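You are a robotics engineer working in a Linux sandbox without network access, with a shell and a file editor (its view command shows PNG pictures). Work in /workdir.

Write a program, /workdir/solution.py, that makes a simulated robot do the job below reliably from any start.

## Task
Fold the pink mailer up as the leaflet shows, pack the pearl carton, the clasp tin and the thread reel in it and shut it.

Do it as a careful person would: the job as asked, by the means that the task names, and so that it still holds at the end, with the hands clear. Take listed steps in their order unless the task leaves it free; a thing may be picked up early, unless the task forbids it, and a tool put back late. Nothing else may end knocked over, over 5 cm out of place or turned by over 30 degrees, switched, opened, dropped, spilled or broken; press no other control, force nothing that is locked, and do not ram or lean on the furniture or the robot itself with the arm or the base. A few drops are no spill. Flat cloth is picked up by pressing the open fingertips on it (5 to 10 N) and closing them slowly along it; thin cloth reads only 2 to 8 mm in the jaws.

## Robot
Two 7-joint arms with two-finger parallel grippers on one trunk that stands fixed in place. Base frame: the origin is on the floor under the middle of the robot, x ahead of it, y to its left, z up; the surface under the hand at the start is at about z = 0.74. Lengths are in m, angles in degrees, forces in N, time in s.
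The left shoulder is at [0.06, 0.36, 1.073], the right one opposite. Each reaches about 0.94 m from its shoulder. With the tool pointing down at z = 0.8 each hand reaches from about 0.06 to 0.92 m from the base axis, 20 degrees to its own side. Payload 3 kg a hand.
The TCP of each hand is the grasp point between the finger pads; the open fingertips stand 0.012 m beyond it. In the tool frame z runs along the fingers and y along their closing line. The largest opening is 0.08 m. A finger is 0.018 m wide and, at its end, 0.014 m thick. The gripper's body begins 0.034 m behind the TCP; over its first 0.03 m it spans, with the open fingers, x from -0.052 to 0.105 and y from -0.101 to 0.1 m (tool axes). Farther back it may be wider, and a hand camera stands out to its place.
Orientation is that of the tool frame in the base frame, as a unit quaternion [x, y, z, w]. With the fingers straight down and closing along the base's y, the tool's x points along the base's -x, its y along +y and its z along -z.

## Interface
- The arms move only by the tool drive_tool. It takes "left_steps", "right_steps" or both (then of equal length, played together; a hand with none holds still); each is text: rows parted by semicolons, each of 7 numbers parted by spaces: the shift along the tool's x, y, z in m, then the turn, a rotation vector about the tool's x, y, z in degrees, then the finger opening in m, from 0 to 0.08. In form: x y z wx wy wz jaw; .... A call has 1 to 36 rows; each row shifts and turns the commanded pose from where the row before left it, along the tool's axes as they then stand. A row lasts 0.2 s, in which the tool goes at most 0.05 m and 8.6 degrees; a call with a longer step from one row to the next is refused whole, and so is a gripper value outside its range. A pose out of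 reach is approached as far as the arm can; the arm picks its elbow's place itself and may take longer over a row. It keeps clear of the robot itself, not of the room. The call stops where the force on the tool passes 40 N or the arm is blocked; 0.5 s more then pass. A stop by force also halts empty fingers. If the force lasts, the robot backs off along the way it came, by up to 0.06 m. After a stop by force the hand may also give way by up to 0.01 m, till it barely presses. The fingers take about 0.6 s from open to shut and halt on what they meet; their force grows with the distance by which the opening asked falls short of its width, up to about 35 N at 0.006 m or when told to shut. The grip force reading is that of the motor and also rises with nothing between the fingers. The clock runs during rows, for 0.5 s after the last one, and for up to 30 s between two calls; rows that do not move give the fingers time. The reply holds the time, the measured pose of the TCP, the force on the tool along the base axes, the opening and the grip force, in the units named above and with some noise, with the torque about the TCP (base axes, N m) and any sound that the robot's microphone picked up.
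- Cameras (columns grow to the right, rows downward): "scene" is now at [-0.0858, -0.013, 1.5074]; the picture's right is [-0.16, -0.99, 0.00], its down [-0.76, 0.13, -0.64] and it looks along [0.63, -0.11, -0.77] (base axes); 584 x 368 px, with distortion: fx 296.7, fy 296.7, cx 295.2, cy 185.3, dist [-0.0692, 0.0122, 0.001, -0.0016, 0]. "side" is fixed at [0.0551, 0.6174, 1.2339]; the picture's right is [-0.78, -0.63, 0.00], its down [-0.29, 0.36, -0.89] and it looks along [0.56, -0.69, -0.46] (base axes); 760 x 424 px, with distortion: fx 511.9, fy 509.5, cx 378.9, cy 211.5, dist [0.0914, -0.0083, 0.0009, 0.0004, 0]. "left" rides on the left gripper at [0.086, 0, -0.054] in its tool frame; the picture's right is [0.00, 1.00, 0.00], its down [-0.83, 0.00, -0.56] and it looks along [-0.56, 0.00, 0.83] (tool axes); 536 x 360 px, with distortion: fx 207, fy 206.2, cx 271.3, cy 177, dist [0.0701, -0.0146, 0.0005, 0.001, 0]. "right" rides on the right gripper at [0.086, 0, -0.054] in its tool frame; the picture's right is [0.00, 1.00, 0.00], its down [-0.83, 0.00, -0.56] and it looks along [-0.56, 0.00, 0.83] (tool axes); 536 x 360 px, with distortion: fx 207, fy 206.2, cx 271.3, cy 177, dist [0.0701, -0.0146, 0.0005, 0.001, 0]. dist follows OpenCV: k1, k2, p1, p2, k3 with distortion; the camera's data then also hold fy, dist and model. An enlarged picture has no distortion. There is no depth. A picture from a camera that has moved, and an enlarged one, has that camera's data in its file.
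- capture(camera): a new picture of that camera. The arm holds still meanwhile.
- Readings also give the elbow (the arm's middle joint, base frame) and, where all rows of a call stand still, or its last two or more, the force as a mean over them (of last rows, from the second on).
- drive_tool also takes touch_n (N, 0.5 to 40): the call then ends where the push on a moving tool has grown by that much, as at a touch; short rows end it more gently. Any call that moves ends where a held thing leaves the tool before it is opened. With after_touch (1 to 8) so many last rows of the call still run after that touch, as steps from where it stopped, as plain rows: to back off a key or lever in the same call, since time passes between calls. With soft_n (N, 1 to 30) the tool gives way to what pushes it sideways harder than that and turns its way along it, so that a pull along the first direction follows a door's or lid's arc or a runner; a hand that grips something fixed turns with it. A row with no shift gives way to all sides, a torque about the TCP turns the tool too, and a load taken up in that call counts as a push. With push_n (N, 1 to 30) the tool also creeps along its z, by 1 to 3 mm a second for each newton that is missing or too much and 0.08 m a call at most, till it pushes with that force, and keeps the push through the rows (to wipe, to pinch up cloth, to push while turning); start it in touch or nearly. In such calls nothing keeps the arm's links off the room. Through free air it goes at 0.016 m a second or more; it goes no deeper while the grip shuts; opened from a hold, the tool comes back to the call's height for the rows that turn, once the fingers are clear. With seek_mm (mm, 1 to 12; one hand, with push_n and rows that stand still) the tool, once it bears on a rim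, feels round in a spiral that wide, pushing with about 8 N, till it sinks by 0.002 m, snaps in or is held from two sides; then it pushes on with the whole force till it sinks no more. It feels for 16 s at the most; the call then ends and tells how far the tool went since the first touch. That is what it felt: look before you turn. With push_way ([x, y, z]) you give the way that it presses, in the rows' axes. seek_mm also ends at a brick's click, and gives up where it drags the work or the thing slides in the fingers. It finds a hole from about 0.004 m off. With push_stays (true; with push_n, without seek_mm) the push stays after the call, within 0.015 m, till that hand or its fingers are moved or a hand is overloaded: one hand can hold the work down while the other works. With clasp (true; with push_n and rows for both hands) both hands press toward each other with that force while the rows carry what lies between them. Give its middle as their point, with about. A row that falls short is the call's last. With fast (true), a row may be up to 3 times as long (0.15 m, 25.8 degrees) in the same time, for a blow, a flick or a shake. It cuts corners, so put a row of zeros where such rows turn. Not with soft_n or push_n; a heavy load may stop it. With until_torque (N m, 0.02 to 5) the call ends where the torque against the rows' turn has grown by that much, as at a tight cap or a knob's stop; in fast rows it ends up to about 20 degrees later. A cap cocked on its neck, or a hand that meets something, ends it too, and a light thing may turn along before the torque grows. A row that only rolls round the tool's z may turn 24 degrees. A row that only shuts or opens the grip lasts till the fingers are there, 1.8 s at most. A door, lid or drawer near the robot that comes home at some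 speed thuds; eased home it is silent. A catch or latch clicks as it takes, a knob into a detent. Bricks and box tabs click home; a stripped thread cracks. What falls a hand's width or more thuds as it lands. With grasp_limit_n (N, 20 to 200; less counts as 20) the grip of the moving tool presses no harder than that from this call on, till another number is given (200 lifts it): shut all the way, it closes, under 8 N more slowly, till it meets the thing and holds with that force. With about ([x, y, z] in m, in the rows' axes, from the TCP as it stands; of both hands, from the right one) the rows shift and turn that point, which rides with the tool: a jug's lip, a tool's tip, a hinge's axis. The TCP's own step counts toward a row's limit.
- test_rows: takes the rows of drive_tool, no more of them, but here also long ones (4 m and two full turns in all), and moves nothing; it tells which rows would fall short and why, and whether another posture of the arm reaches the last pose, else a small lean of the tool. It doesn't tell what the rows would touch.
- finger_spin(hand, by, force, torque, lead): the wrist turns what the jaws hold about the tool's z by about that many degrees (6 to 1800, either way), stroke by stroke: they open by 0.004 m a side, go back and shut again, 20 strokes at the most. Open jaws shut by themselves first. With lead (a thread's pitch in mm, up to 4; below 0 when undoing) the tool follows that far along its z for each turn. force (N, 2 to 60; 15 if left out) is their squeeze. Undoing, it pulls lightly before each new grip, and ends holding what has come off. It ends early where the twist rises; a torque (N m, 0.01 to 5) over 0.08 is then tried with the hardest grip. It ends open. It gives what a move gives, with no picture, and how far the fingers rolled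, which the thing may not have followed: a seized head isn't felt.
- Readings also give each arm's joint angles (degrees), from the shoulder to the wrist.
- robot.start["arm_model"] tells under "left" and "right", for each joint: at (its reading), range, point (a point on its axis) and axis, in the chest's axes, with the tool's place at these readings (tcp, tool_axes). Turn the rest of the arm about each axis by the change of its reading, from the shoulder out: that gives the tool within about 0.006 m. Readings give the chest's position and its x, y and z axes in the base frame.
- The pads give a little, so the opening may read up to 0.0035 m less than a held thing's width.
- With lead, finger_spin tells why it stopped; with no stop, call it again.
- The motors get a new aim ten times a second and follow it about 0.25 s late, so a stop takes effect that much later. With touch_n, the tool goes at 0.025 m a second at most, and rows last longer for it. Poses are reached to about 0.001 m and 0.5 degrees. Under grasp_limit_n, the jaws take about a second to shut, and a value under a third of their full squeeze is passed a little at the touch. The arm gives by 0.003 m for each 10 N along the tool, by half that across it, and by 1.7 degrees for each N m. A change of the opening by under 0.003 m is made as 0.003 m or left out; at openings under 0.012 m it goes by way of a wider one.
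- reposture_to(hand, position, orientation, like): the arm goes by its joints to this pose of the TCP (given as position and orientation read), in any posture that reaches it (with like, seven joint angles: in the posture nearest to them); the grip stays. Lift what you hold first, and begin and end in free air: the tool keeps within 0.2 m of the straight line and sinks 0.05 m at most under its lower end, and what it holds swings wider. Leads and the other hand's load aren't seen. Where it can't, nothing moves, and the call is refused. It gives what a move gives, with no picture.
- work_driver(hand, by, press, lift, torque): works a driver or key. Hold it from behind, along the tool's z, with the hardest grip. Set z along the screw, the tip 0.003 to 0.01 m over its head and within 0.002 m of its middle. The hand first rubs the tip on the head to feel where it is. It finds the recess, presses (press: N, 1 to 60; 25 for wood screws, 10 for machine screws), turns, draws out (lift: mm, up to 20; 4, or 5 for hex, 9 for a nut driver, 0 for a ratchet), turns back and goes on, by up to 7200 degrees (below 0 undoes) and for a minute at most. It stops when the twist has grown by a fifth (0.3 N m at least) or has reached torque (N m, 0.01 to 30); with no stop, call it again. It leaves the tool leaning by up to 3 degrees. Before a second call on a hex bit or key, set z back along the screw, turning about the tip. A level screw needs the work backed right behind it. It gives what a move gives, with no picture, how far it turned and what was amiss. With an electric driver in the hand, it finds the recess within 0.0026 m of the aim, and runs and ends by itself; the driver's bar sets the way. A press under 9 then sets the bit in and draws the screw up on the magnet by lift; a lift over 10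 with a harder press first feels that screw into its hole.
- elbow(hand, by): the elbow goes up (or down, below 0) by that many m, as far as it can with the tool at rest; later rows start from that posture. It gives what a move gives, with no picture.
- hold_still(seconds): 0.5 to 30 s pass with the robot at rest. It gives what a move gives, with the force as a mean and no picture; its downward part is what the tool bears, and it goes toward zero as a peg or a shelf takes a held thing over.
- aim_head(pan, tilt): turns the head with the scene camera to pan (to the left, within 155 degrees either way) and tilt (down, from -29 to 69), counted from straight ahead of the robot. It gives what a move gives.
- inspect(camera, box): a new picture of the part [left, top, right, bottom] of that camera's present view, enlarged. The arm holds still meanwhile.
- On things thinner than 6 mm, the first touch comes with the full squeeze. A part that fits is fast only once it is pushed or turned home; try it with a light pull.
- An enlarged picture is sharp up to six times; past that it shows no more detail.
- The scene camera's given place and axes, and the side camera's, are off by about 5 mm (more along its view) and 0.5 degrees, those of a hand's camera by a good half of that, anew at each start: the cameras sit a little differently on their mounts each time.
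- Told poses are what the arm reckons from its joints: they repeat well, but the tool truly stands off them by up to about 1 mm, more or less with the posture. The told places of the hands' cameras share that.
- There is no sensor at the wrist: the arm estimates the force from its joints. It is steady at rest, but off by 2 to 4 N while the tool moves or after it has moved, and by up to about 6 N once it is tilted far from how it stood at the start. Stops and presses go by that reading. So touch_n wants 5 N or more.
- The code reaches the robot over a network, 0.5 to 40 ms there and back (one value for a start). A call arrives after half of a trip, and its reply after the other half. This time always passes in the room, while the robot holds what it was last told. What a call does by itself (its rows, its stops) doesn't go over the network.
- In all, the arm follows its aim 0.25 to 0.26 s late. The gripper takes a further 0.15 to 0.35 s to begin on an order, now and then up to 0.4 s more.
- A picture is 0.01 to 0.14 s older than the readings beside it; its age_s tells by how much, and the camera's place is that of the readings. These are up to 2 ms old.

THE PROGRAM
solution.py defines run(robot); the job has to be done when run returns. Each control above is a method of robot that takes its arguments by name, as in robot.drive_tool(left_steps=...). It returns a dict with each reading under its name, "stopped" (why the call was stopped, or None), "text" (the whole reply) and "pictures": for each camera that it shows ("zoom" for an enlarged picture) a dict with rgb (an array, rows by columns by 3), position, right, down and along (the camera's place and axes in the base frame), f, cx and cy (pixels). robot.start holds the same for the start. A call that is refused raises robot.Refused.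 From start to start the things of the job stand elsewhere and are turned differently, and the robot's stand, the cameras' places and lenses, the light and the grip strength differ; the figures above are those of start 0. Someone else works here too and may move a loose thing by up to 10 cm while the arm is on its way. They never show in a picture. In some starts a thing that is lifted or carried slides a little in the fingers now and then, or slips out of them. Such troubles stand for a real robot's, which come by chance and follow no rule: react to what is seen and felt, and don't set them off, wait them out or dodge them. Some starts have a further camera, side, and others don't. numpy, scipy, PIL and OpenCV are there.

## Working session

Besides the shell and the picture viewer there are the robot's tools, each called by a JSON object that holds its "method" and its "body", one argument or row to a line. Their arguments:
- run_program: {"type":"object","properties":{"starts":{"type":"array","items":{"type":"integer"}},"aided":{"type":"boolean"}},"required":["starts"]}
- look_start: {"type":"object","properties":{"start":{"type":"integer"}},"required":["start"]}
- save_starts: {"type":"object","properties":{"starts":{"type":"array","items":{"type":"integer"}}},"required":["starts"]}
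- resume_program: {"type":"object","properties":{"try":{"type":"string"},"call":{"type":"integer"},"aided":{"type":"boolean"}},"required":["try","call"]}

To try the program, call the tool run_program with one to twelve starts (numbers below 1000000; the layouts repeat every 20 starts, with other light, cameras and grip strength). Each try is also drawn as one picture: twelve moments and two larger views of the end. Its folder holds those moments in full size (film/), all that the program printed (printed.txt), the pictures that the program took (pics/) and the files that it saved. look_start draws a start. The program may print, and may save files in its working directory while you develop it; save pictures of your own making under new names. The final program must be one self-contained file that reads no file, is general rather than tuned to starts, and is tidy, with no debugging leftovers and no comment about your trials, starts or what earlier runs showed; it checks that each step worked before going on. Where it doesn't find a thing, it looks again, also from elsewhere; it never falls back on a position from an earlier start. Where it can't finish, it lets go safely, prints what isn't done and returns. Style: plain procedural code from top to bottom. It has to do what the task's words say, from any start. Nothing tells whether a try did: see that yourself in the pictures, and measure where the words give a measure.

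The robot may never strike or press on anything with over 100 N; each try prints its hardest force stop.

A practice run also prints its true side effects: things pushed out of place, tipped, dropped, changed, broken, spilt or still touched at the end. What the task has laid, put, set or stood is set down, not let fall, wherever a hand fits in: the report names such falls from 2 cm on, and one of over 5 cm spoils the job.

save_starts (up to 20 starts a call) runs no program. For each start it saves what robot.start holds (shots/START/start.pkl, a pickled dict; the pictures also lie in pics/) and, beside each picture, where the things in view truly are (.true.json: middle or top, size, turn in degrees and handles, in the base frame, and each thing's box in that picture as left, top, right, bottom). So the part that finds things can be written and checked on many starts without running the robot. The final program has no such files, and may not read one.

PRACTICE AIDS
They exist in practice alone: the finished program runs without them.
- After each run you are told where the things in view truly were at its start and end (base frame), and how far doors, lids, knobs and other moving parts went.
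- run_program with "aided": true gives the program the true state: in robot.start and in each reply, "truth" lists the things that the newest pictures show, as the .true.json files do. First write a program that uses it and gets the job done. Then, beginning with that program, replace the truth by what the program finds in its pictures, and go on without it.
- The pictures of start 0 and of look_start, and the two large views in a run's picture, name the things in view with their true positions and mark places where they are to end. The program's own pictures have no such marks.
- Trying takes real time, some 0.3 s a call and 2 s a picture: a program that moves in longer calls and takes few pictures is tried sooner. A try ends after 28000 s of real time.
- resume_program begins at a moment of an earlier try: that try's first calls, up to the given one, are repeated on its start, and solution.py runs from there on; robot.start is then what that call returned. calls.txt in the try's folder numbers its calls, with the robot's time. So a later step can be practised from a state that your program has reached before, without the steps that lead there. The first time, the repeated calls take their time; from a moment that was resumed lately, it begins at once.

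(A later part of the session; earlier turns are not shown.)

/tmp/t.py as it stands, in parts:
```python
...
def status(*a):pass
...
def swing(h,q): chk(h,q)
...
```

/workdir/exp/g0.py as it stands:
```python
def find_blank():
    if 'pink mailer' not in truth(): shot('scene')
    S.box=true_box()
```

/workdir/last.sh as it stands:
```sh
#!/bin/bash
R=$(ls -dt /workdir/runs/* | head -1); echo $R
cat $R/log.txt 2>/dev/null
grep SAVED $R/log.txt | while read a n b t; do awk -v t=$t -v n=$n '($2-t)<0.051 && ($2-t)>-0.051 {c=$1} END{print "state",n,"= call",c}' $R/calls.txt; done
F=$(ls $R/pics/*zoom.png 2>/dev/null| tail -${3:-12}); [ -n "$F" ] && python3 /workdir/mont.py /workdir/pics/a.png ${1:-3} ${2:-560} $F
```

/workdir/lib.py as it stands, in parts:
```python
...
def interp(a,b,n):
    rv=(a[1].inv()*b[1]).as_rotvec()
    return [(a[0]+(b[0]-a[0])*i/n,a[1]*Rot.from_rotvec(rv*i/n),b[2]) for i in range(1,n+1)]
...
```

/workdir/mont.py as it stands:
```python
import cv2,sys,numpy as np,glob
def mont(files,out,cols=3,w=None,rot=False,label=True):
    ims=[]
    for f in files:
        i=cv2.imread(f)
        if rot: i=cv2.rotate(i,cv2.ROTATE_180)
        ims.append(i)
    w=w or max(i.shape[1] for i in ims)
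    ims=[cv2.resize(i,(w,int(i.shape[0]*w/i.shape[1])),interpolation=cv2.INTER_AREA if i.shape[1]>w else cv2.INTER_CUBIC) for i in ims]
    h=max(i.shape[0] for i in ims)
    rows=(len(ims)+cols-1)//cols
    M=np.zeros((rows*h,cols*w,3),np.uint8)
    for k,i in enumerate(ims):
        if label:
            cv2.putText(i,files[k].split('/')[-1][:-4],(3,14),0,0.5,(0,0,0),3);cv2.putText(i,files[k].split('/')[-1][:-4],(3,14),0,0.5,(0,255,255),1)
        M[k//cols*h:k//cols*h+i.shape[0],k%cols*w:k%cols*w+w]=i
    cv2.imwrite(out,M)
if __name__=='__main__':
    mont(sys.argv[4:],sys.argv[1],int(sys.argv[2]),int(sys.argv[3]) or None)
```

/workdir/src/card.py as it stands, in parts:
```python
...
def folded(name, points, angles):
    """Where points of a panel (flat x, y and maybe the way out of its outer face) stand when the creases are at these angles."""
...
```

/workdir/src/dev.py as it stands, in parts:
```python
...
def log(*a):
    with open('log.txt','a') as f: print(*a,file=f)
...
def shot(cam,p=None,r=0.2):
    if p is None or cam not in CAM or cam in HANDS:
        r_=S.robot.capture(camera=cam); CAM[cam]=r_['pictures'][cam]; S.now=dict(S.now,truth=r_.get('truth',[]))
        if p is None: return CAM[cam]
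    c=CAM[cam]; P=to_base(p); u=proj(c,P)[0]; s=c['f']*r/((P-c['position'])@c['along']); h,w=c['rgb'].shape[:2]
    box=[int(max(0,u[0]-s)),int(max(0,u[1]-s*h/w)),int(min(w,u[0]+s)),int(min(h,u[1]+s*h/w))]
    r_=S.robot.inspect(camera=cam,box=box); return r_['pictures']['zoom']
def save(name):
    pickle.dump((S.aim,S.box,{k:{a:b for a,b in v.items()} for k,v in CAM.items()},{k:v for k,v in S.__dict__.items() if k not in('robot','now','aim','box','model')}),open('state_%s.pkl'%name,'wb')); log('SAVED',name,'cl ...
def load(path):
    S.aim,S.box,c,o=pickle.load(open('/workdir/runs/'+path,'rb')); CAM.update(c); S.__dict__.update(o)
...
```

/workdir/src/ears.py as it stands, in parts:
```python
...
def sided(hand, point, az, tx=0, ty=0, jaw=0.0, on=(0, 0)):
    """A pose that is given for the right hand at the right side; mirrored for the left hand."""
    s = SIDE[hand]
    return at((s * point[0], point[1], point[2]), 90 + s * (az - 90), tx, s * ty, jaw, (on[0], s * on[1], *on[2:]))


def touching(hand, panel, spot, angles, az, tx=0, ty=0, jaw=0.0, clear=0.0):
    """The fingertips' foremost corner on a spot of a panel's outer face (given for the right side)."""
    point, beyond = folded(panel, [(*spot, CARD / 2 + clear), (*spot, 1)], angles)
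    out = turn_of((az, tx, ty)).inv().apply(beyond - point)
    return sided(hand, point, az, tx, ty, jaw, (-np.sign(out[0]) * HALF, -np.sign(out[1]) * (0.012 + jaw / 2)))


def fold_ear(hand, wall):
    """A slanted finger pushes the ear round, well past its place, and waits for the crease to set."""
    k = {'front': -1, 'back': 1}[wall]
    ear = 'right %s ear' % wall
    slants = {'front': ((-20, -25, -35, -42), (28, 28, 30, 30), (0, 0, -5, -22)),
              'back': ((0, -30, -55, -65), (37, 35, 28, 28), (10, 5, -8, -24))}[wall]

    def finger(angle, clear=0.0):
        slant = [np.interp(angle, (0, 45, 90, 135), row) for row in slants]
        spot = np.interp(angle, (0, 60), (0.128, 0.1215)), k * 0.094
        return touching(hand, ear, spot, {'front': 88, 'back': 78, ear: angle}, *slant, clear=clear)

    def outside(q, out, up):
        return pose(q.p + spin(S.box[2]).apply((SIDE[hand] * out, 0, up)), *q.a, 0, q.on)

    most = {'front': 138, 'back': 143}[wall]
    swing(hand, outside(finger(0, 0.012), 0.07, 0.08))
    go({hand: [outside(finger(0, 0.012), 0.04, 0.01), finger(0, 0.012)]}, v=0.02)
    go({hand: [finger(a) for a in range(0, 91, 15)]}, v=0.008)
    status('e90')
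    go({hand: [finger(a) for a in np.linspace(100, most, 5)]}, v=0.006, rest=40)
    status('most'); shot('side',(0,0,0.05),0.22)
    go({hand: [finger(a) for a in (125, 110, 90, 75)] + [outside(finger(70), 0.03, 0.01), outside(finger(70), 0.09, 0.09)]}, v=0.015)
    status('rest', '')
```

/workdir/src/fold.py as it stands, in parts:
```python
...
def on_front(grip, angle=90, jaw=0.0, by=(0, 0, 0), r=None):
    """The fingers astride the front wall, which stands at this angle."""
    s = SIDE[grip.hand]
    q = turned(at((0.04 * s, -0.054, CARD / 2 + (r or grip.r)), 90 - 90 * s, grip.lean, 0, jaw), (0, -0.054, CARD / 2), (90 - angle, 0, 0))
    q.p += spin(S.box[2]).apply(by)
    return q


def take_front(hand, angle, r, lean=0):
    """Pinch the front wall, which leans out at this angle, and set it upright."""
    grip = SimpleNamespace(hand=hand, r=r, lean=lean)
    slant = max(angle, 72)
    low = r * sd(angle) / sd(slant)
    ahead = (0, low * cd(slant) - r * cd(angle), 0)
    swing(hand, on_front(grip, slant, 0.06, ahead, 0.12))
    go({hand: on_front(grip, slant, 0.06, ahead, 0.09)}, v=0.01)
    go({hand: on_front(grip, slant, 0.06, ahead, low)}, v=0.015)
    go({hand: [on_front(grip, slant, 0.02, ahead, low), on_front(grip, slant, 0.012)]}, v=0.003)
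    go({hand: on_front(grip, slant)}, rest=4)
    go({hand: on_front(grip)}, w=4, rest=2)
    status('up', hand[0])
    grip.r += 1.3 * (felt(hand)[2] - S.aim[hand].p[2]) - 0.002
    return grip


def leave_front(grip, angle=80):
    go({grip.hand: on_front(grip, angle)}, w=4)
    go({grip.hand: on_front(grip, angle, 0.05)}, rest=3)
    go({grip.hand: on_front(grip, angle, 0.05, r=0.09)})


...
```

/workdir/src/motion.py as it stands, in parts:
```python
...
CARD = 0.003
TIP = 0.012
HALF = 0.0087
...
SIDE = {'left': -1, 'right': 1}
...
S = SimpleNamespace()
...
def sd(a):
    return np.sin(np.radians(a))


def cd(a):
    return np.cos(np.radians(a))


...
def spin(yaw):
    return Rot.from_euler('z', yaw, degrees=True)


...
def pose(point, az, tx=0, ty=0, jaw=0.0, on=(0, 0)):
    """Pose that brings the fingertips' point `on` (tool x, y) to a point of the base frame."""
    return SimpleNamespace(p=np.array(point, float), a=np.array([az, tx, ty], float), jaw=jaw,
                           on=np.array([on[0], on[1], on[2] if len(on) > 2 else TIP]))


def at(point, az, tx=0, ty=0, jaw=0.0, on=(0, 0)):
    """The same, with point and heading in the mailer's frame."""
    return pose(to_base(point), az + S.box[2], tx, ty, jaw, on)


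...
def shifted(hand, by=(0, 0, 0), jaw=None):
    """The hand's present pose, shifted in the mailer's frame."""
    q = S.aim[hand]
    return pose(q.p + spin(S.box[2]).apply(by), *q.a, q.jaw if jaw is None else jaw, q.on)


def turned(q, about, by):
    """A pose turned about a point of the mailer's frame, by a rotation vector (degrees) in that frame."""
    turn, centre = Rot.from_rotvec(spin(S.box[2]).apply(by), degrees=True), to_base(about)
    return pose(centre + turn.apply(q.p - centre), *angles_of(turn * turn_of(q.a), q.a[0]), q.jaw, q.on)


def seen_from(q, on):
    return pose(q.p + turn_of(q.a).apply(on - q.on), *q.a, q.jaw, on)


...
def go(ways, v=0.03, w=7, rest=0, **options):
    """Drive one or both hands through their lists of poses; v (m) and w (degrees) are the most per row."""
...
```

View /workdir/pics/a.png

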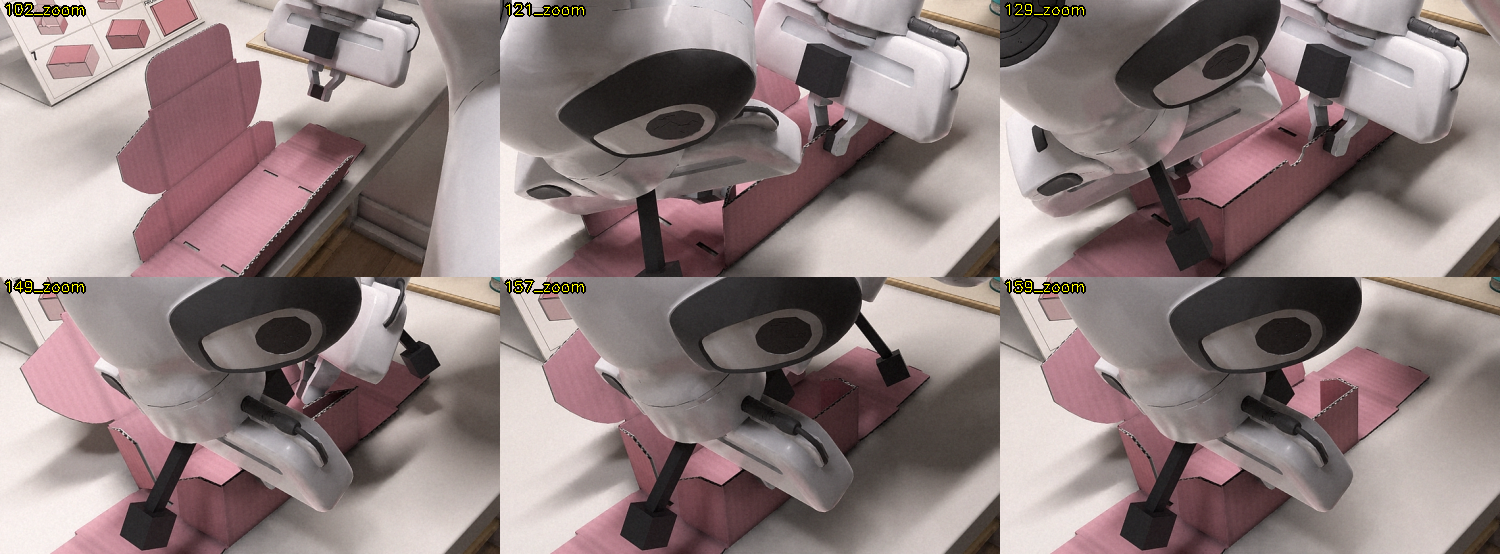

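```bash
cd /workdir; python3 - <<'E'
s=open('src/ears.py').read()
a=s.index('    def outside(q')
s=s[:a]+'''    most = {'front': 138, 'back': 143}[wall]
    start, end = finger(0, 0.03), finger(80)
    swing(hand, moved(start, hand, 0.07, 0, 0.08))
    go({hand: [moved(start, hand, 0.04, 0, 0.01), start, finger(0, 0.01)]}, v=0.02)
    go({hand: [finger(a) for a in range(0, 91, 15)]}, v=0.008)
    go({hand: [finger(a) for a in np.linspace(100, most, 5)]}, v=0.006, rest=40)
    status('most', '')
    go({hand: [finger(125), finger(110), finger(95), end, moved(end, hand, 0.03, -0.015, 0.01), moved(end, hand, 0.09, -0.05, 0.05)]}, v=0.015)
    status('rest', '')
'''
s=s.replace('''def touching(''','''def moved(q, hand, out, y, z):
    """A pose shifted out to the hand's own side, toward the lid and up."""
    return pose(q.p + spin(S.box[2]).apply((SIDE[hand] * out, y, z)), *q.a, q.jaw, q.on)


def touching(''')
open('src/ears.py','w').write(s)
E
cat > src/side.py <<'E'

def at_side_edge(hand, angle, clear=0.0):
    """The flank of a slanted finger against the far edge of the side wall, which stands straight out at this angle."""
    edge = folded('right inner', (0.221 + clear, -0.029), {'right outer': angle})[0]
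    return sided(hand, edge, 0, np.interp(angle, (30, 80), (22, 12)), on=(-HALF, 0, TIP - 0.018))


def start_side_wall(hand, grip):
    """The holding hand tips the mailer back, so that a finger gets under the side wall and stands it up."""
    def tipped(q, b):
        q.p = turned(q, (0, 0.054, 0), (-b, 0, 0)).p
        return q

    def holder(b):
        return on_front(grip, 88, by=(0, 0.108 * (1 - cd(b)), 0.108 * sd(b)))
    swing(hand, moved(at_side_edge(hand, 0, 0.025), hand, 0, 0, 0.12))
    go({grip.hand: [holder(b) for b in (8, 16, 24)]}, v=0.008)
    go({hand: [tipped(at_side_edge(hand, 0, 0.025), 24), tipped(at_side_edge(hand, 0, 0.003), 24)]}, v=0.015)
    status('under'); shot('side',(-0.1,0,0.03),0.2)
    steps = ((0, 24), (6, 24), (12, 24), (18, 18), (24, 9), (30, 0))
    go({hand: [tipped(at_side_edge(hand, a), b) for a, b in steps], grip.hand: [holder(b) for a, b in steps]}, v=0.008)
    status('a30')
    go({hand: [at_side_edge(hand, a) for a in range(40, 91, 10)]}, v=0.012, rest=5)
    status('a90'); shot('side',(-0.05,0,0.05),0.2)
E
cat > exp/g2.py <<'E'
def job():
    load('056_start0/state_slid.pkl'); g=S.grip
    fold_ear('left','front'); fold_ear('left','back'); save('ears')
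    h='left'; start_side_wall(h,g); save('up')
    def f(phi,az=-90): return touching(h,'right inner',(0.193,-0.005),{'right outer':90,'right top':min(phi,90),'right inner':max(0,phi-90)},az)
    go({h:[f(0,0),f(0,-45),f(0)]},v=0.01); status('turned')
    for phi in (30,60,75,90,100,110):
        go({h:f(phi)},v=0.005); status('p%d'%phi,'l')
    shot('side',(-0.05,0,0.05),0.15); shot('scene',(-0.05,0,0.05),0.15)
E
./mk.sh src/place.py src/fold.py src/ears.py src/side.py exp/g0.py exp/g2.py
```

```text
(no output)
```

{"method": "resume_program", "body": {
  "try": "056_start0",
  "call": 85,
  "aided": true
}}

```text
start 0: the program ran to its end; ended at 280 s after 28 calls; force stops 0; side effects: mailer front is still touched; mailer left inner is still touched; picture: runs/057_start0/film.png
truly, at the start (base frame, m): pink mailer middle [0.509, 0.07, 0.741], turned -86.0 degrees; pearl carton middle [0.628, -0.228, 0.759], turned -80.0 degrees; pink mailer inside top [0.513, 0.07, 0.743], turned -86.0 degrees; clasp tin middle [0.549, -0.242, 0.758], turned -84.0 degrees; thread reel middle [0.469, -0.242, 0.758], turned -84.0 degrees; beige project board middle [0.549, -0.237, 0.745], turned -84.0 degrees; pink mailer right inner wall middle [0.522, -0.119, 0.741], turned to 0.0 degrees (shut 90.0, open 0.0); pink mailer back wall middle [0.595, 0.075, 0.741], turned to -0.0 degrees (shut 90.0, open 0.0); pink mailer left back ear middle [0.586, 0.184, 0.741], turned to 0.0 degrees (shut 90.0, open 0.0); pink mailer right wall top middle [0.52, -0.085, 0.741], turned to 0.0 degrees (shut 90.0, open 0.0); pink mailer left lid wing middle [0.672, 0.181, 0.741], turned to 0.0 degrees (shut 90.0, open 0.0); pink mailer left outer wall middle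 [0.501, 0.189, 0.741], turned to -0.0 degrees (shut 90.0, open 0.0); pink mailer lid middle [0.678, 0.081, 0.741], turned to -0.0 degrees (shut 90.0, open 0.0); teal t-shirt middle [0.706, -0.462, 0.776], its own corners (two of the hem, then the upper outer ends) [[0.71, -0.541, 0.745], [0.702, -0.469, 0.745], [0.804, -0.412, 0.745], [0.629, -0.516, 0.745]], the middle of its top edge [0.729, -0.378, 0.749], 20% lying open; pink mailer left wall top middle [0.499, 0.224, 0.741], turned to 0.0 degrees (shut 90.0, open 0.0); pink mailer right front ear middle [0.433, -0.045, 0.741], turned to -0.0 degrees (shut 90.0, open 0.0)
truly, at the end (base frame, m): pink mailer middle [0.496, 0.194, 0.741], turned -92.0 degrees; pearl carton middle [0.628, -0.228, 0.759], turned -80.0 degrees; pink mailer inside top [0.5, 0.194, 0.743], turned -92.0 degrees; clasp tin middle [0.549, -0.242, 0.758], turned -84.0 degrees; thread reel middle [0.469, -0.242, 0.758], turned -84.0 degrees; pink mailer left inner wall middle [0.498, 0.248, 0.796], turned to 66.9 degrees (shut 90.0, open 0.0); pink mailer left wall top middle [0.499, 0.279, 0.807], turned to 46.8 degrees (shut 90.0, open 0.0); pink mailer front wall middle [0.441, 0.196, 0.773], turned to 88.2 degrees (shut 90.0, open 0.0); pink mailer left outer wall middle [0.499, 0.282, 0.773], turned to 90.5 degrees (shut 90.0, open 0.0); pink mailer left front ear middle [0.468, 0.278, 0.772], turned to 94.1 degrees (shut 90.0, open 0.0); pink mailer right front ear middle [0.438, 0.087, 0.772], turned to 0.0 degrees (shut 90.0, open 0.0); pink mailer left back ear middle [0.55, 0.275, 0.78], turned to 94.2 degrees (shut 90.0, open 0.0); pink mailer back wall middle [0.567, 0.191, 0.768], turned to 57.2 degrees (shut 90.0, open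 0.0); pink mailer right outer wall middle [0.492, 0.074, 0.742], turned to 0.5 degrees (shut 90.0, open 0.0); pink mailer lid middle [0.613, 0.19, 0.838], turned to -0.6 degrees (shut 90.0, open 0.0); pink mailer right wall top middle [0.491, 0.039, 0.742], turned to 0.6 degrees (shut 90.0, open 0.0)
truly, parts that move: pink mailer right inner wall turns from 90 (shut) to 0 (open) degrees: 0 at the start, 0 to 0 on the way, 0 at the end; pink mailer back wall turns from 90 (shut) to 0 (open) degrees: -0 at the start, -0 to 78.7 on the way, 57.2 at the end; pink mailer left back ear turns from 90 (shut) to 0 (open) degrees: 0 at the start, -1.3 to 133.2 on the way, 94.2 at the end; pink mailer right wall top turns from 90 (shut) to 0 (open) degrees: 0 at the start, 0 to 0.6 on the way, 0.6 at the end; pink mailer left lid wing turns from 90 (shut) to 0 (open) degrees: 0 at the start, 0 to 4.4 on the way, 0.1 at the end; pink mailer left outer wall turns from 90 (shut) to 0 (open) degrees: -0 at the start, -0 to 90.8 on the way, 90.5 at the end; pink mailer lid turns from 90 (shut) to 0 (open) degrees: -0 at the start, -0.6 to 1.3 on the way, -0.6 at the end; pink mailer left wall top turns from 90 (shut) to 0 (open) degrees: 0 at the start, 0 to 62.3 on the way, 46.8 at the end
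```

```bash
cd /workdir; ./last.sh 2 640 4
```

```text
/workdir/runs/057_start0
swing left [  16.  -11.  -31.  166.   50.   30. -130.] err [-0.1  0.5  0.1]
most     BW=72 FW=88 LFE=141 M(0 1 1 y0 t0) 
rest     BW=72 FW=88 LFE=83 M(0 1 2 y0 t0) 
swing left [ -66.   32.   53.  131.   25.   32. -126.] err [-0.1  0.1  0.5]
most     BW=68 FW=88 LBE=133 LFE=83 M(0 1 1 y0 t0) 
rest     BW=54 FW=88 LBE=78 LFE=83 M(0 1 1 y0 t0) 
SAVED ears clock 254.6
swing left [ -94.   21.   71.  150.    0.   32. -113.] err [ 0.1 -0.1  0.3]
under    l[-224.5 -21.0 34.9] F[-6 0 -2] r[40.1 -46.5 87.1] F[0 -3 0] g2.9 BW=54 FW=66 LBE=78 LFE=83 M(0 6 23 y0 t22) 
a30      l[-203.2 -28.7 68.1] F[-5 -2 0] r[40.1 -56.0 45.5] F[1 -1 6] g2.9 BW=55 FW=88 LBE=78 LFE=83 LIW=11 LOW=19 LWT=12 M(0 1 1 y0 t0) 
a90      l[-87.8 -28.9 134.9] F[-4 -1 2] r[39.7 -56.0 45.5] F[0 -1 6] g2.9 BW=55 FW=88 LBE=87 LFE=89 LIW=7 LOW=87 LWT=8 M(-1 1 2 y0 t0) 
SAVED up clock 267.7
turned   l[-89.1 -5.3 107.9] F[-5 -0 0] r[39.6 -56.1 45.3] F[1 -1 7] g2.9 BW=55 FW=88 LBE=88 LFE=89 LIW=5 LOW=88 LWT=6 M(-1 0 2 y0 t0) 
p30      l[-68.9 -5.2 101.9] F[-6 0 1] BW=55 FW=88 LBE=91 LFE=90 LIW=12 LOW=90 LWT=19 M(-1 1 2 y0 t0) 
p60      l[-52.9 -5.4 87.6] F[-7 -1 0] BW=56 FW=88 LBE=94 LFE=90 LIW=12 LOW=90 LWT=49 M(0 1 2 y0 t0) 
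p75      l[-47.8 -5.9 77.9] F[-5 1 3] BW=56 FW=88 LBE=96 LFE=90 LIW=13 LOW=90 LWT=62 M(0 1 1 y0 t0) 
p90      l[-46.4 -5.7 69.0] F[-8 -2 8] BW=57 FW=88 LBE=96 LFE=90 LIW=31 LOW=90 LWT=60 M(0 1 1 y0 t0) 
p100     l[-50.2 -6.5 62.7] F[-18 -9 10] BW=57 FW=88 LBE=96 LFE=103 LIW=56 LOW=91 LWT=50 M(6 6 1 y-2 t0) 
p110     l[-49.4 -4.7 59.3] F[-15 -7 18] BW=57 FW=88 LBE=94 LFE=94 LIW=67 LOW=90 LWT=47 M(6 6 1 y-2 t0) 
state ears = call 97
state up = call 104
```

```bash
cd /workdir; cat > exp/g3.py <<'E'
def job():
    load('056_start0/state_slid.pkl'); g=S.grip
    global go
    g0=go
    def go(ways,**k):
        for h,w in ways.items():
            w=w if isinstance(w,list) else [w]
            for i,q in enumerate(w):
                g0({h:q},**{a:b for a,b in k.items() if a!='rest' or i==len(w)-1}); status('',h[0])
    fold_ear('left','back')
E
./mk.sh src/place.py src/fold.py src/ears.py src/side.py exp/g0.py exp/g3.py
```

```text
(no output)
```

{"method": "resume_program", "body": {
  "try": "056_start0",
  "call": 85,
  "aided": true
}}

```text
start 0: the program ran to its end; ended at 237 s after 23 calls; force stops 0; side effects: mailer front is still touched; picture: runs/058_start0/film.png
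truly, at the start (base frame, m): pink mailer middle [0.509, 0.07, 0.741], turned -86.0 degrees; pearl carton middle [0.628, -0.228, 0.759], turned -80.0 degrees; pink mailer inside top [0.513, 0.07, 0.743], turned -86.0 degrees; clasp tin middle [0.549, -0.242, 0.758], turned -84.0 degrees; thread reel middle [0.469, -0.242, 0.758], turned -84.0 degrees; beige project board middle [0.549, -0.237, 0.745], turned -84.0 degrees; pink mailer right inner wall middle [0.522, -0.119, 0.741], turned to 0.0 degrees (shut 90.0, open 0.0); pink mailer back wall middle [0.595, 0.075, 0.741], turned to -0.0 degrees (shut 90.0, open 0.0); pink mailer left back ear middle [0.586, 0.184, 0.741], turned to 0.0 degrees (shut 90.0, open 0.0); pink mailer right wall top middle [0.52, -0.085, 0.741], turned to 0.0 degrees (shut 90.0, open 0.0); pink mailer left lid wing middle [0.672, 0.181, 0.741], turned to 0.0 degrees (shut 90.0, open 0.0); pink mailer left outer wall middle [0.501, 0.189, 0.741], turned to -0.0 degrees (shut 90.0, open 0.0); pink mailer lid middle [0.678, 0.081, 0.741], turned to -0.0 degrees (shut 90.0, open 0.0); teal t-shirt middle [0.706, -0.462, 0.776], its own corners (two of the hem, then the upper outer ends) [[0.71, -0.541, 0.745], [0.702, -0.469, 0.745], [0.804, -0.412, 0.745], [0.629, -0.516, 0.745]], the middle of its top edge [0.729, -0.378, 0.749], 20% lying open; pink mailer left wall top middle [0.499, 0.224, 0.741], turned to 0.0 degrees (shut 90.0, open 0.0); pink mailer right front ear middle [0.433, -0.045, 0.741], turned to -0.0 degrees (shut 90.0, open 0.0)
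truly, at the end (base frame, m): pink mailer middle [0.491, 0.2, 0.742], turned -90.0 degrees; pearl carton middle [0.628, -0.228, 0.759], turned -80.0 degrees; pink mailer inside top [0.495, 0.2, 0.743], turned -90.0 degrees; clasp tin middle [0.549, -0.242, 0.758], turned -84.0 degrees; thread reel middle [0.469, -0.242, 0.758], turned -84.0 degrees; pink mailer front wall middle [0.436, 0.2, 0.773], turned to 87.7 degrees (shut 90.0, open 0.0); pink mailer right front ear middle [0.436, 0.092, 0.772], turned to 0.0 degrees (shut 90.0, open 0.0); pink mailer left inner wall middle [0.491, 0.39, 0.742], turned to 0.0 degrees (shut 90.0, open 0.0); pink mailer right outer wall middle [0.491, 0.08, 0.742], turned to 0.7 degrees (shut 90.0, open 0.0); pink mailer left wall top middle [0.491, 0.355, 0.742], turned to -0.0 degrees (shut 90.0, open 0.0); pink mailer left front ear middle [0.436, 0.309, 0.772], turned to 0.4 degrees (shut 90.0, open 0.0); pink mailer left outer wall middle [0.491, 0.32, 0.742], turned to 0.5 degrees (shut 90.0, open 0.0); pink mailer back wall middle [0.558, 0.201, 0.771], turned to 66.3 degrees (shut 90.0, open 0.0); pink mailer right wall top middle [0.491, 0.046, 0.742], turned to 0.6 degrees (shut 90.0, open 0.0); pink mailer right back ear middle [0.558, 0.092, 0.769], turned to -1.3 degrees (shut 90.0, open 0.0); pink mailer left back ear middle [0.536, 0.29, 0.778], turned to 78.2 degrees (shut 90.0, open 0.0)
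truly, parts that move: pink mailer right inner wall turns from 90 (shut) to 0 (open) degrees: 0 at the start, 0 to 0 on the way, 0 at the end; pink mailer back wall turns from 90 (shut) to 0 (open) degrees: -0 at the start, -0 to 91.9 on the way, 66.3 at the end; pink mailer left back ear turns from 90 (shut) to 0 (open) degrees: 0 at the start, -1.3 to 132.5 on the way, 78.2 at the end; pink mailer right wall top turns from 90 (shut) to 0 (open) degrees: 0 at the start, 0 to 0.6 on the way, 0.6 at the end; pink mailer left lid wing turns from 90 (shut) to 0 (open) degrees: 0 at the start, 0 to 2.8 on the way, 0 at the end; pink mailer left outer wall turns from 90 (shut) to 0 (open) degrees: -0 at the start, -0 to 0.5 on the way, 0.5 at the end; pink mailer lid turns from 90 (shut) to 0 (open) degrees: -0 at the start, -0.3 to -0 on the way, -0.3 at the end; pink mailer left wall top turns from 90 (shut) to 0 (open) degrees: 0 at the start, 0 to 0 on the way, -0 at the end
```

```bash
cd /workdir; ./last.sh 2 640 4 | sed 's/FW=88//; s/M(.*)//'
```

```text
/workdir/runs/058_start0
swing left [ -66.   32.   52.  131.   26.   32. -127.] err [ 0.1 -0.8 -0.1]
         l[-168.2 93.4 44.1] F[-3 -3 -1] BW=72   
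         l[-128.2 93.2 34.0] F[-7 -1 -2] BW=72   
         l[-128.0 72.9 38.4] F[-5 -1 -2] BW=82  LLW=2  
         l[-128.3 63.7 40.7] F[-4 -1 -3] BW=85 FW=89 LLW=2  
         l[-127.2 52.1 42.3] F[-6 -3 -3] BW=90 FW=90 LBE=11 LLW=2  
         l[-122.5 44.3 45.6] F[-9 -0 -2] BW=92 FW=92 LBE=22 LLW=3  
         l[-115.2 37.1 46.4] F[-8 -0 -3] BW=88 FW=94 LBE=36 LLW=3  ROW=2 
         l[-104.3 31.8 47.3] F[-7 1 -3] BW=77 FW=92 LBE=59  
         l[-95.5 27.8 47.3] F[-3 -1 -1] BW=75 FW=91 LBE=76  
         l[-86.1 26.1 48.4] F[-3 0 -3] BW=74 FW=90 LBE=91  
         l[-80.1 26.2 48.4] F[-4 -1 -2] BW=74  LBE=99  
         l[-73.1 28.2 48.3] F[-5 -3 -1] BW=73  LBE=108  
         l[-67.5 30.7 47.8] F[-3 -2 -1] BW=71  LBE=116  
         l[-61.4 34.3 46.7] F[-5 -2 -3] BW=70  LBE=124  
         l[-56.5 39.5 46.2] F[-4 -1 -0] BW=67  LBE=132  
most     BW=67  LBE=132  
         l[-65.4 32.2 47.3] F[-2 -2 -1] BW=66  LBE=117  
         l[-73.2 27.7 48.3] F[-3 -1 1] BW=66  LBE=106  
         l[-82.6 26.4 49.2] F[-2 -2 -1] BW=66  LBE=94  
         l[-92.9 26.7 48.7] F[-4 -3 -1] BW=66  LBE=82  
         l[-122.9 11.5 58.0] F[-2 -1 0] BW=66  LBE=78  
         l[-182.3 -23.1 98.4] F[-4 -1 -2] BW=66  LBE=78  
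rest     BW=66  LBE=78  
```

```bash
cd /workdir; cat > exp/g3.py <<'E'
def over(h,phi,jaw=0.08,az=-90,y=-0.005):
    t1=min(phi*0.8,62)
    p=folded('right inner',(0.2,y,0.0015),{'right outer':90,'right top':t1,'right inner':phi-t1})[0]
    return sided(h,p,az,0,0,jaw,(0,jaw/2+0.012))
def astride(h,z,jaw,y=-0.005,x=0.0905):
    return sided(h,(x,y,z),-90,0,0,jaw,(0,-jaw/2))
def job():
    load('057_start0/state_up.pkl'); g=S.grip; h='left'
    def f(az): return touching(h,'right inner',(0.2,-0.005),{'right outer':90},az)
    go({h:[f(0),f(-45),f(-90),over(h,0,0)]},v=0.01)
    go({h:[over(h,0,j) for j in np.linspace(0.008,0.08,10)]},rest=3); status('open','l')
    go({h:[over(h,p) for p in range(15,91,15)]},v=0.005); status('p90','l')
    leave_front(g); go({'right':shifted('right',(0.15,0,0.03))}); status('left','l')
    go({h:[over(h,90,j) for j in np.linspace(0.076,0.04,10)]},rest=3); status('j40','l')
    for z in (0.06,0.05,0.04,0.033):
        go({h:astride(h,z,0.04)},v=0.004); status('z%d'%(z*1000),'l')
    for js in ((0.037,0.034,0.031),(0.028,0.025,0.022),(0.019,0.016,0.013)):
        go({h:[astride(h,0.033,j) for j in js]},rest=3); status('j%d'%(js[-1]*1000),'l')
    shot('side',(-0.05,0,0.05),0.15)
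    q=astride(h,0.033,0.009); q=seen_from(q,np.array([0,0,TIP])); q.jaw=0
    go({h:q},rest=5,grasp_limit_n=20); status('sq','l'); log(S.now['left_grip_force']); save('sq'); shot('side',(-0.05,0,0.05),0.15)
    def push(k,a): 
        return touching('right','front' if k<0 else 'back',(0.06,k*0.104),{'front':a,'back':a},*((-45,25) if k<0 else (60,30)))
    swing('right',moved(push(-1,60),'right',0.03,-0.02,0.08))
    go({'right':[push(-1,60),push(-1,75)]},v=0.015); go({'right':push(-1,92)},v=0.004); status('fw')
    go({'right':[push(-1,60),moved(push(-1,60),'right',0.15,-0.02,0.08)]}); status('fw2','l')
    swing('right',moved(push(1,40),'right',0.15,0.1,0.08))
    go({'right':[moved(push(1,40),'right',0,0.1,0.02),push(1,50)]},v=0.02); go({'right':[push(1,a) for a in (60,75,92)]},v=0.004); status('bw'); save('bw'); shot('side',(-0.05,0,0.05),0.15)
E
./mk.sh src/place.py src/fold.py src/ears.py src/side.py exp/g0.py exp/g3.py
```

```text
(no output)
```

{"method": "resume_program", "body": {
  "try": "057_start0",
  "call": 104,
  "aided": true
}}

```text
start 0: the program ran to its end; ended at 315 s after 27 calls; force stops 0; side effects: mailer left side is still touched; mailer left inner is still touched; picture: runs/059_start0/film.png
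truly, at the start (base frame, m): pink mailer middle [0.509, 0.07, 0.741], turned -86.0 degrees; pearl carton middle [0.628, -0.228, 0.759], turned -80.0 degrees; pink mailer inside top [0.513, 0.07, 0.743], turned -86.0 degrees; clasp tin middle [0.549, -0.242, 0.758], turned -84.0 degrees; thread reel middle [0.469, -0.242, 0.758], turned -84.0 degrees; beige project board middle [0.549, -0.237, 0.745], turned -84.0 degrees; pink mailer right inner wall middle [0.522, -0.119, 0.741], turned to 0.0 degrees (shut 90.0, open 0.0); pink mailer back wall middle [0.595, 0.075, 0.741], turned to -0.0 degrees (shut 90.0, open 0.0); pink mailer left back ear middle [0.586, 0.184, 0.741], turned to 0.0 degrees (shut 90.0, open 0.0); pink mailer right wall top middle [0.52, -0.085, 0.741], turned to 0.0 degrees (shut 90.0, open 0.0); pink mailer left lid wing middle [0.672, 0.181, 0.741], turned to 0.0 degrees (shut 90.0, open 0.0); pink mailer left outer wall middle [0.501, 0.189, 0.741], turned to -0.0 degrees (shut 90.0, open 0.0); pink mailer lid middle [0.678, 0.081, 0.741], turned to -0.0 degrees (shut 90.0, open 0.0); teal t-shirt middle [0.706, -0.462, 0.776], its own corners (two of the hem, then the upper outer ends) [[0.71, -0.541, 0.745], [0.702, -0.469, 0.745], [0.804, -0.412, 0.745], [0.629, -0.516, 0.745]], the middle of its top edge [0.729, -0.378, 0.749], 20% lying open; pink mailer left wall top middle [0.499, 0.224, 0.741], turned to 0.0 degrees (shut 90.0, open 0.0); pink mailer right front ear middle [0.433, -0.045, 0.741], turned to -0.0 degrees (shut 90.0, open 0.0)
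truly, at the end (base frame, m): pink mailer middle [0.493, 0.207, 0.741], turned -89.0 degrees; pearl carton middle [0.628, -0.228, 0.759], turned -80.0 degrees; pink mailer inside top [0.497, 0.207, 0.743], turned -89.0 degrees; clasp tin middle [0.549, -0.242, 0.758], turned -84.0 degrees; thread reel middle [0.469, -0.242, 0.758], turned -84.0 degrees; pink mailer left inner wall middle [0.492, 0.279, 0.781], turned to 113.0 degrees (shut 90.0, open 0.0); pink mailer left outer wall middle [0.491, 0.296, 0.773], turned to 89.5 degrees (shut 90.0, open 0.0); pink mailer left wall top middle [0.491, 0.294, 0.807], turned to 42.7 degrees (shut 90.0, open 0.0); pink mailer left front ear middle [0.455, 0.292, 0.776], turned to 89.3 degrees (shut 90.0, open 0.0); pink mailer left back ear middle [0.538, 0.293, 0.779], turned to 89.4 degrees (shut 90.0, open 0.0); pink mailer front wall middle [0.432, 0.206, 0.772], turned to 78.0 degrees (shut 90.0, open 0.0); pink mailer back wall middle [0.562, 0.208, 0.77], turned to 62.2 degrees (shut 90.0, open 0.0); pink mailer right lid wing middle [0.605, 0.109, 0.842], turned to -6.9 degrees (shut 90.0, open 0.0); pink mailer left lid wing middle [0.6, 0.309, 0.843], turned to 0.1 degrees (shut 90.0, open 0.0); pink mailer lid middle [0.601, 0.209, 0.843], turned to -0.7 degrees (shut 90.0, open 0.0); pink mailer right back ear middle [0.563, 0.1, 0.768], turned to -1.3 degrees (shut 90.0, open 0.0)
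truly, parts that move: pink mailer right inner wall turns from 90 (shut) to 0 (open) degrees: 0 at the start, 0 to 0 on the way, 0 at the end; pink mailer back wall turns from 90 (shut) to 0 (open) degrees: -0 at the start, -0 to 78.7 on the way, 62.2 at the end; pink mailer left back ear turns from 90 (shut) to 0 (open) degrees: 0 at the start, -1.3 to 133.2 on the way, 89.4 at the end; pink mailer right wall top turns from 90 (shut) to 0 (open) degrees: 0 at the start, 0 to 0.6 on the way, 0.6 at the end; pink mailer left lid wing turns from 90 (shut) to 0 (open) degrees: 0 at the start, 0 to 4.4 on the way, 0.1 at the end; pink mailer left outer wall turns from 90 (shut) to 0 (open) degrees: -0 at the start, -0 to 90.5 on the way, 89.5 at the end; pink mailer lid turns from 90 (shut) to 0 (open) degrees: -0 at the start, -0.7 to -0 on the way, -0.7 at the end; pink mailer left wall top turns from 90 (shut) to 0 (open) degrees: 0 at the start, 0 to 63.5 on the way, 42.7 at the end
```

```bash
cd /workdir; ./last.sh 2 640 4
```

```text
/workdir/runs/059_start0
open     l[-89.2 -5.1 113.7] F[-3 -0 -1] g80.0 BW=55 FW=88 LBE=88 LFE=89 LIW=4 LOW=88 LWT=5 M(-1 1 2 y0 t0) 
p90      l[-39.3 -5.5 70.8] F[-3 -0 2] g80.0 BW=57 FW=88 LBE=96 LFE=90 LIW=28 LOW=90 LWT=60 M(0 1 1 y0 t0) 
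left     l[-39.3 -5.6 70.6] F[-3 -0 2] g80.0 BW=57 FW=81 LBE=95 LFE=90 LIW=28 LOW=90 LWT=61 M(0 0 1 y0 t0) 
j40      l[-39.3 -5.0 70.0] F[-4 -1 -1] g39.5 BW=58 FW=77 LBE=93 LFE=90 LIW=28 LOW=88 LWT=64 M(2 1 1 y0 t0) 
z60      l[-90.6 -5.2 62.0] F[-3 -4 4] g39.5 BW=58 FW=77 LBE=94 LFE=93 LIW=49 LOW=90 LWT=56 M(2 1 1 y0 t0) 
z50      l[-89.6 -5.3 51.9] F[-3 -1 4] g39.7 BW=58 FW=77 LBE=93 LFE=92 LIW=72 LOW=90 LWT=49 M(2 1 1 y0 t0) 
z40      l[-89.7 -5.6 41.9] F[-1 -1 4] g39.7 BW=58 FW=77 LBE=89 LFE=89 LIW=87 LOW=88 LWT=46 M(2 1 1 y0 t0) 
z33      l[-89.6 -4.9 35.0] F[-2 -1 6] g40.3 BW=58 FW=77 LBE=89 LFE=89 LIW=94 LOW=88 LWT=44 M(2 1 1 y0 t0) 
j31      l[-89.9 -5.2 34.7] F[-1 -0 4] g32.3 BW=59 FW=77 LBE=90 LFE=89 LIW=106 LOW=89 LWT=39 M(0 2 1 y0 t0) 
j22      l[-89.9 -5.1 34.4] F[-5 -1 3] g26.0 BW=60 FW=77 LBE=90 LFE=90 LIW=112 LOW=90 LWT=39 M(-2 2 1 y0 t0) 
j13      l[-89.7 -5.3 34.3] F[-2 -2 3] g23.8 BW=60 FW=77 LBE=90 LFE=90 LIW=114 LOW=90 LWT=40 M(-6 1 2 y0 t0) 
sq       l[-84.7 -5.1 34.7] F[-2 -1 6] g23.6 BW=61 FW=77 LBE=90 LFE=90 LIW=113 LOW=90 LWT=42 M(-7 2 1 y0 t0) 
20.7
SAVED sq clock 300.4
swing right [ 24.  21.  26. 132. -70.  10.  69.] err [-0.9 -0.2  0.1]
fw       l[-86.0 -4.7 34.4] F[-5 3 2] g23.2 r[60.5 -54.0 51.5] F[-1 -4 0] BW=61 FW=86 LBE=90 LFE=90 LIW=113 LOW=90 LWT=42 M(-8 5 2 y2 t0) 
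fw2      l[-85.6 -5.2 34.5] F[-7 1 2] g23.2 BW=62 FW=78 LBE=90 LFE=89 LIW=113 LOW=90 LWT=42 M(-8 4 1 y1 t0) 
swing right [  12.   66.   24.   49.    3.   85. -126.] err [-0.2  0.4  0.7]
PROBE every row is in reach [  18.   78.   23.   27.    2.   93. -123.]
TROUBLE right hand out of reach, approached as far as the arm can: row 3 (row 3: the arm is stretched; short by 0.016 m and 0.0 degrees) ['job:613', 'go:324']
abort    l[-85.6 -5.2 34.6] F[-6 -0 3] g23.0 r[175.0 192.5 98.5] F[-1 -1 -0] BW=62 FW=78 LBE=89 LFE=89 LIW=113 LOW=90 LWT=43 M(-7 3 1 y1 t0) RLW=-7 right hand out of reach, approached as far as the arm can: row 3 (row 3: the arm is stretched; short by 0.016 m and 0.0 degrees)
J [-27, 22, 30, 147, -36, 17, 36] [18, 78, 23, 27, 2, 93, -123]
state sq = call 122
```

View /workdir/pics/a.png

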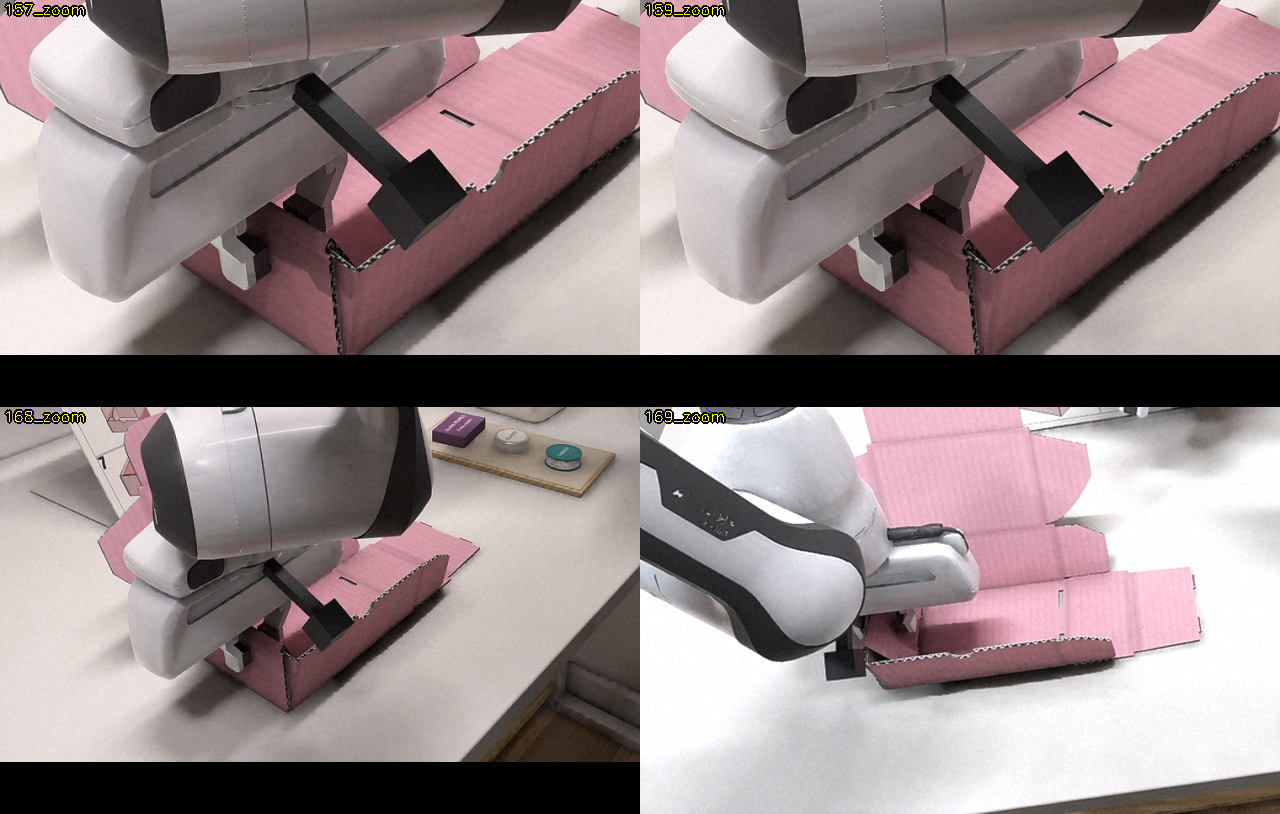

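```bash
cd /workdir; python3 - <<'E'
s=open('src/fold.py').read()
s=s.replace("at((0.04 * s, -0.054, CARD / 2 + (r or grip.r))","at((grip.x * s, -0.054, CARD / 2 + (r or grip.r))")
s=s.replace("grip = SimpleNamespace(hand=hand, r=r, lean=lean)","grip = SimpleNamespace(hand=hand, x=0.04, r=r, lean=lean)")
open('src/fold.py','w').write(s)
s=open('src/ears.py').read()
s=s.replace("def fold_ear(hand, wall):","def fold_ear(hand, wall, upright):")
s=s.replace("{'front': 88, 'back': 78, ear: angle}","{wall: upright, ear: angle}")
s=s.replace("most = {'front': 138, 'back': 143}[wall]","most = 138 if upright > 85 else 125")
open('src/ears.py','w').write(s)
E
cat > exp/g3.py <<'E'
def brace(hand):
    grip=SimpleNamespace(hand=hand,x=0.074,r=0.0195,lean=10)
    swing(hand,on_front(grip,93,0.08,(0,-0.005,0.09)))
    go({hand:[on_front(grip,93,0.08,(0,-0.005,0.085)),on_front(grip,93,0.08,(0,0.012,0.015))]},v=0.015)
    go({hand:on_front(grip,93,0.08,(0,0.024,0.012))},v=0.005); status('above',hand[0])
    for z in (0.008,0.005,0.002):
        go({hand:on_front(grip,93,0.08,(0,0.024,z))},v=0.002,rest=2); status('z%d'%(z*1000),hand[0])
    for y in (0.016,0.008,0):
        go({hand:on_front(grip,93,0.08,(0,y,y/12))},v=0.003); status('y%d'%(y*1000),hand[0])
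    go({hand:on_front(grip,93,0.012)},rest=2);go({hand:on_front(grip,93)},rest=4); status('pinch',hand[0])
    return grip
def job():
    load('056_start0/state_slid.pkl'); g=S.grip; g.x=0.04
    fold_ear('left','back',74)
    leave_front(g); go({'right': shifted('right',(0.15,0,0.05))}); save('ear1')
    S.grip=g=brace('left'); save('brace'); shot('side',(-0.05,0,0.05),0.15)
    fold_ear('right','back',91); fold_ear('right','front',93); save('ears'); shot('side',(-0.05,0,0.05),0.15)
E
./mk.sh src/place.py src/fold.py src/ears.py src/side.py exp/g0.py exp/g3.py
```

```text
(no output)
```

{"method": "resume_program", "body": {
  "try": "056_start0",
  "call": 85,
  "aided": true
}}

```text
start 0: the program ran to its end; ended at 298 s after 35 calls; force stops 0; side effects: mailer front is still touched; mailer left front ear is still touched; mailer left back ear is still touched; picture: runs/060_start0/film.png
truly, at the start (base frame, m): pink mailer middle [0.509, 0.07, 0.741], turned -86.0 degrees; pearl carton middle [0.628, -0.228, 0.759], turned -80.0 degrees; pink mailer inside top [0.513, 0.07, 0.743], turned -86.0 degrees; clasp tin middle [0.549, -0.242, 0.758], turned -84.0 degrees; thread reel middle [0.469, -0.242, 0.758], turned -84.0 degrees; beige project board middle [0.549, -0.237, 0.745], turned -84.0 degrees; pink mailer right inner wall middle [0.522, -0.119, 0.741], turned to 0.0 degrees (shut 90.0, open 0.0); pink mailer back wall middle [0.595, 0.075, 0.741], turned to -0.0 degrees (shut 90.0, open 0.0); pink mailer left back ear middle [0.586, 0.184, 0.741], turned to 0.0 degrees (shut 90.0, open 0.0); pink mailer right wall top middle [0.52, -0.085, 0.741], turned to 0.0 degrees (shut 90.0, open 0.0); pink mailer left lid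 wing middle [0.672, 0.181, 0.741], turned to 0.0 degrees (shut 90.0, open 0.0); pink mailer left outer wall middle [0.501, 0.189, 0.741], turned to -0.0 degrees (shut 90.0, open 0.0); pink mailer lid middle [0.678, 0.081, 0.741], turned to -0.0 degrees (shut 90.0, open 0.0); teal t-shirt middle [0.706, -0.462, 0.776], its own corners (two of the hem, then the upper outer ends) [[0.71, -0.541, 0.745], [0.702, -0.469, 0.745], [0.804, -0.412, 0.745], [0.629, -0.516, 0.745]], the middle of its top edge [0.729, -0.378, 0.749], 20% lying open; pink mailer left wall top middle [0.499, 0.224, 0.741], turned to 0.0 degrees (shut 90.0, open 0.0); pink mailer right front ear middle [0.433, -0.045, 0.741], turned to -0.0 degrees (shut 90.0, open 0.0)
truly, at the end (base frame, m): pink mailer middle [0.488, 0.198, 0.742], turned -90.0 degrees; pearl carton middle [0.628, -0.228, 0.759], turned -80.0 degrees; pink mailer inside top [0.492, 0.198, 0.743], turned -90.0 degrees; clasp tin middle [0.549, -0.242, 0.758], turned -84.0 degrees; thread reel middle [0.469, -0.242, 0.758], turned -84.0 degrees; pink mailer left front ear middle [0.435, 0.306, 0.772], turned to 0.8 degrees (shut 90.0, open 0.0); pink mailer left outer wall middle [0.487, 0.318, 0.742], turned to 0.7 degrees (shut 90.0, open 0.0); pink mailer front wall middle [0.436, 0.198, 0.773], turned to 92.4 degrees (shut 90.0, open 0.0); pink mailer left back ear middle [0.521, 0.292, 0.772], turned to 67.7 degrees (shut 90.0, open 0.0); pink mailer left wall top middle [0.487, 0.353, 0.742], turned to -0.0 degrees (shut 90.0, open 0.0); pink mailer right inner wall middle [0.49, 0.009, 0.743], turned to 0.0 degrees (shut 90.0, open 0.0); pink mailer right wall top middle [0.489, 0.043, 0.742], turned to 0.6 degrees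 (shut 90.0, open 0.0); pink mailer left inner wall middle [0.487, 0.387, 0.743], turned to 0.0 degrees (shut 90.0, open 0.0); pink mailer right front ear middle [0.46, 0.109, 0.771], turned to 81.7 degrees (shut 90.0, open 0.0); pink mailer back wall middle [0.544, 0.198, 0.773], turned to 87.6 degrees (shut 90.0, open 0.0); pink mailer right outer wall middle [0.489, 0.078, 0.742], turned to 0.1 degrees (shut 90.0, open 0.0)
truly, parts that move: pink mailer right inner wall turns from 90 (shut) to 0 (open) degrees: 0 at the start, 0 to 0 on the way, 0 at the end; pink mailer back wall turns from 90 (shut) to 0 (open) degrees: -0 at the start, -0 to 91.8 on the way, 87.6 at the end; pink mailer left back ear turns from 90 (shut) to 0 (open) degrees: 0 at the start, -1.3 to 119.8 on the way, 67.7 at the end; pink mailer right wall top turns from 90 (shut) to 0 (open) degrees: 0 at the start, 0 to 0.6 on the way, 0.6 at the end; pink mailer left lid wing turns from 90 (shut) to 0 (open) degrees: 0 at the start, -0.1 to 1.2 on the way, -0.1 at the end; pink mailer left outer wall turns from 90 (shut) to 0 (open) degrees: -0 at the start, -0 to 0.8 on the way, 0.7 at the end; pink mailer lid turns from 90 (shut) to 0 (open) degrees: -0 at the start, -0.6 to 1.1 on the way, 1.1 at the end; pink mailer left wall top turns from 90 (shut) to 0 (open) degrees: 0 at the start, 0 to 0 on the way, -0 at the end
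```

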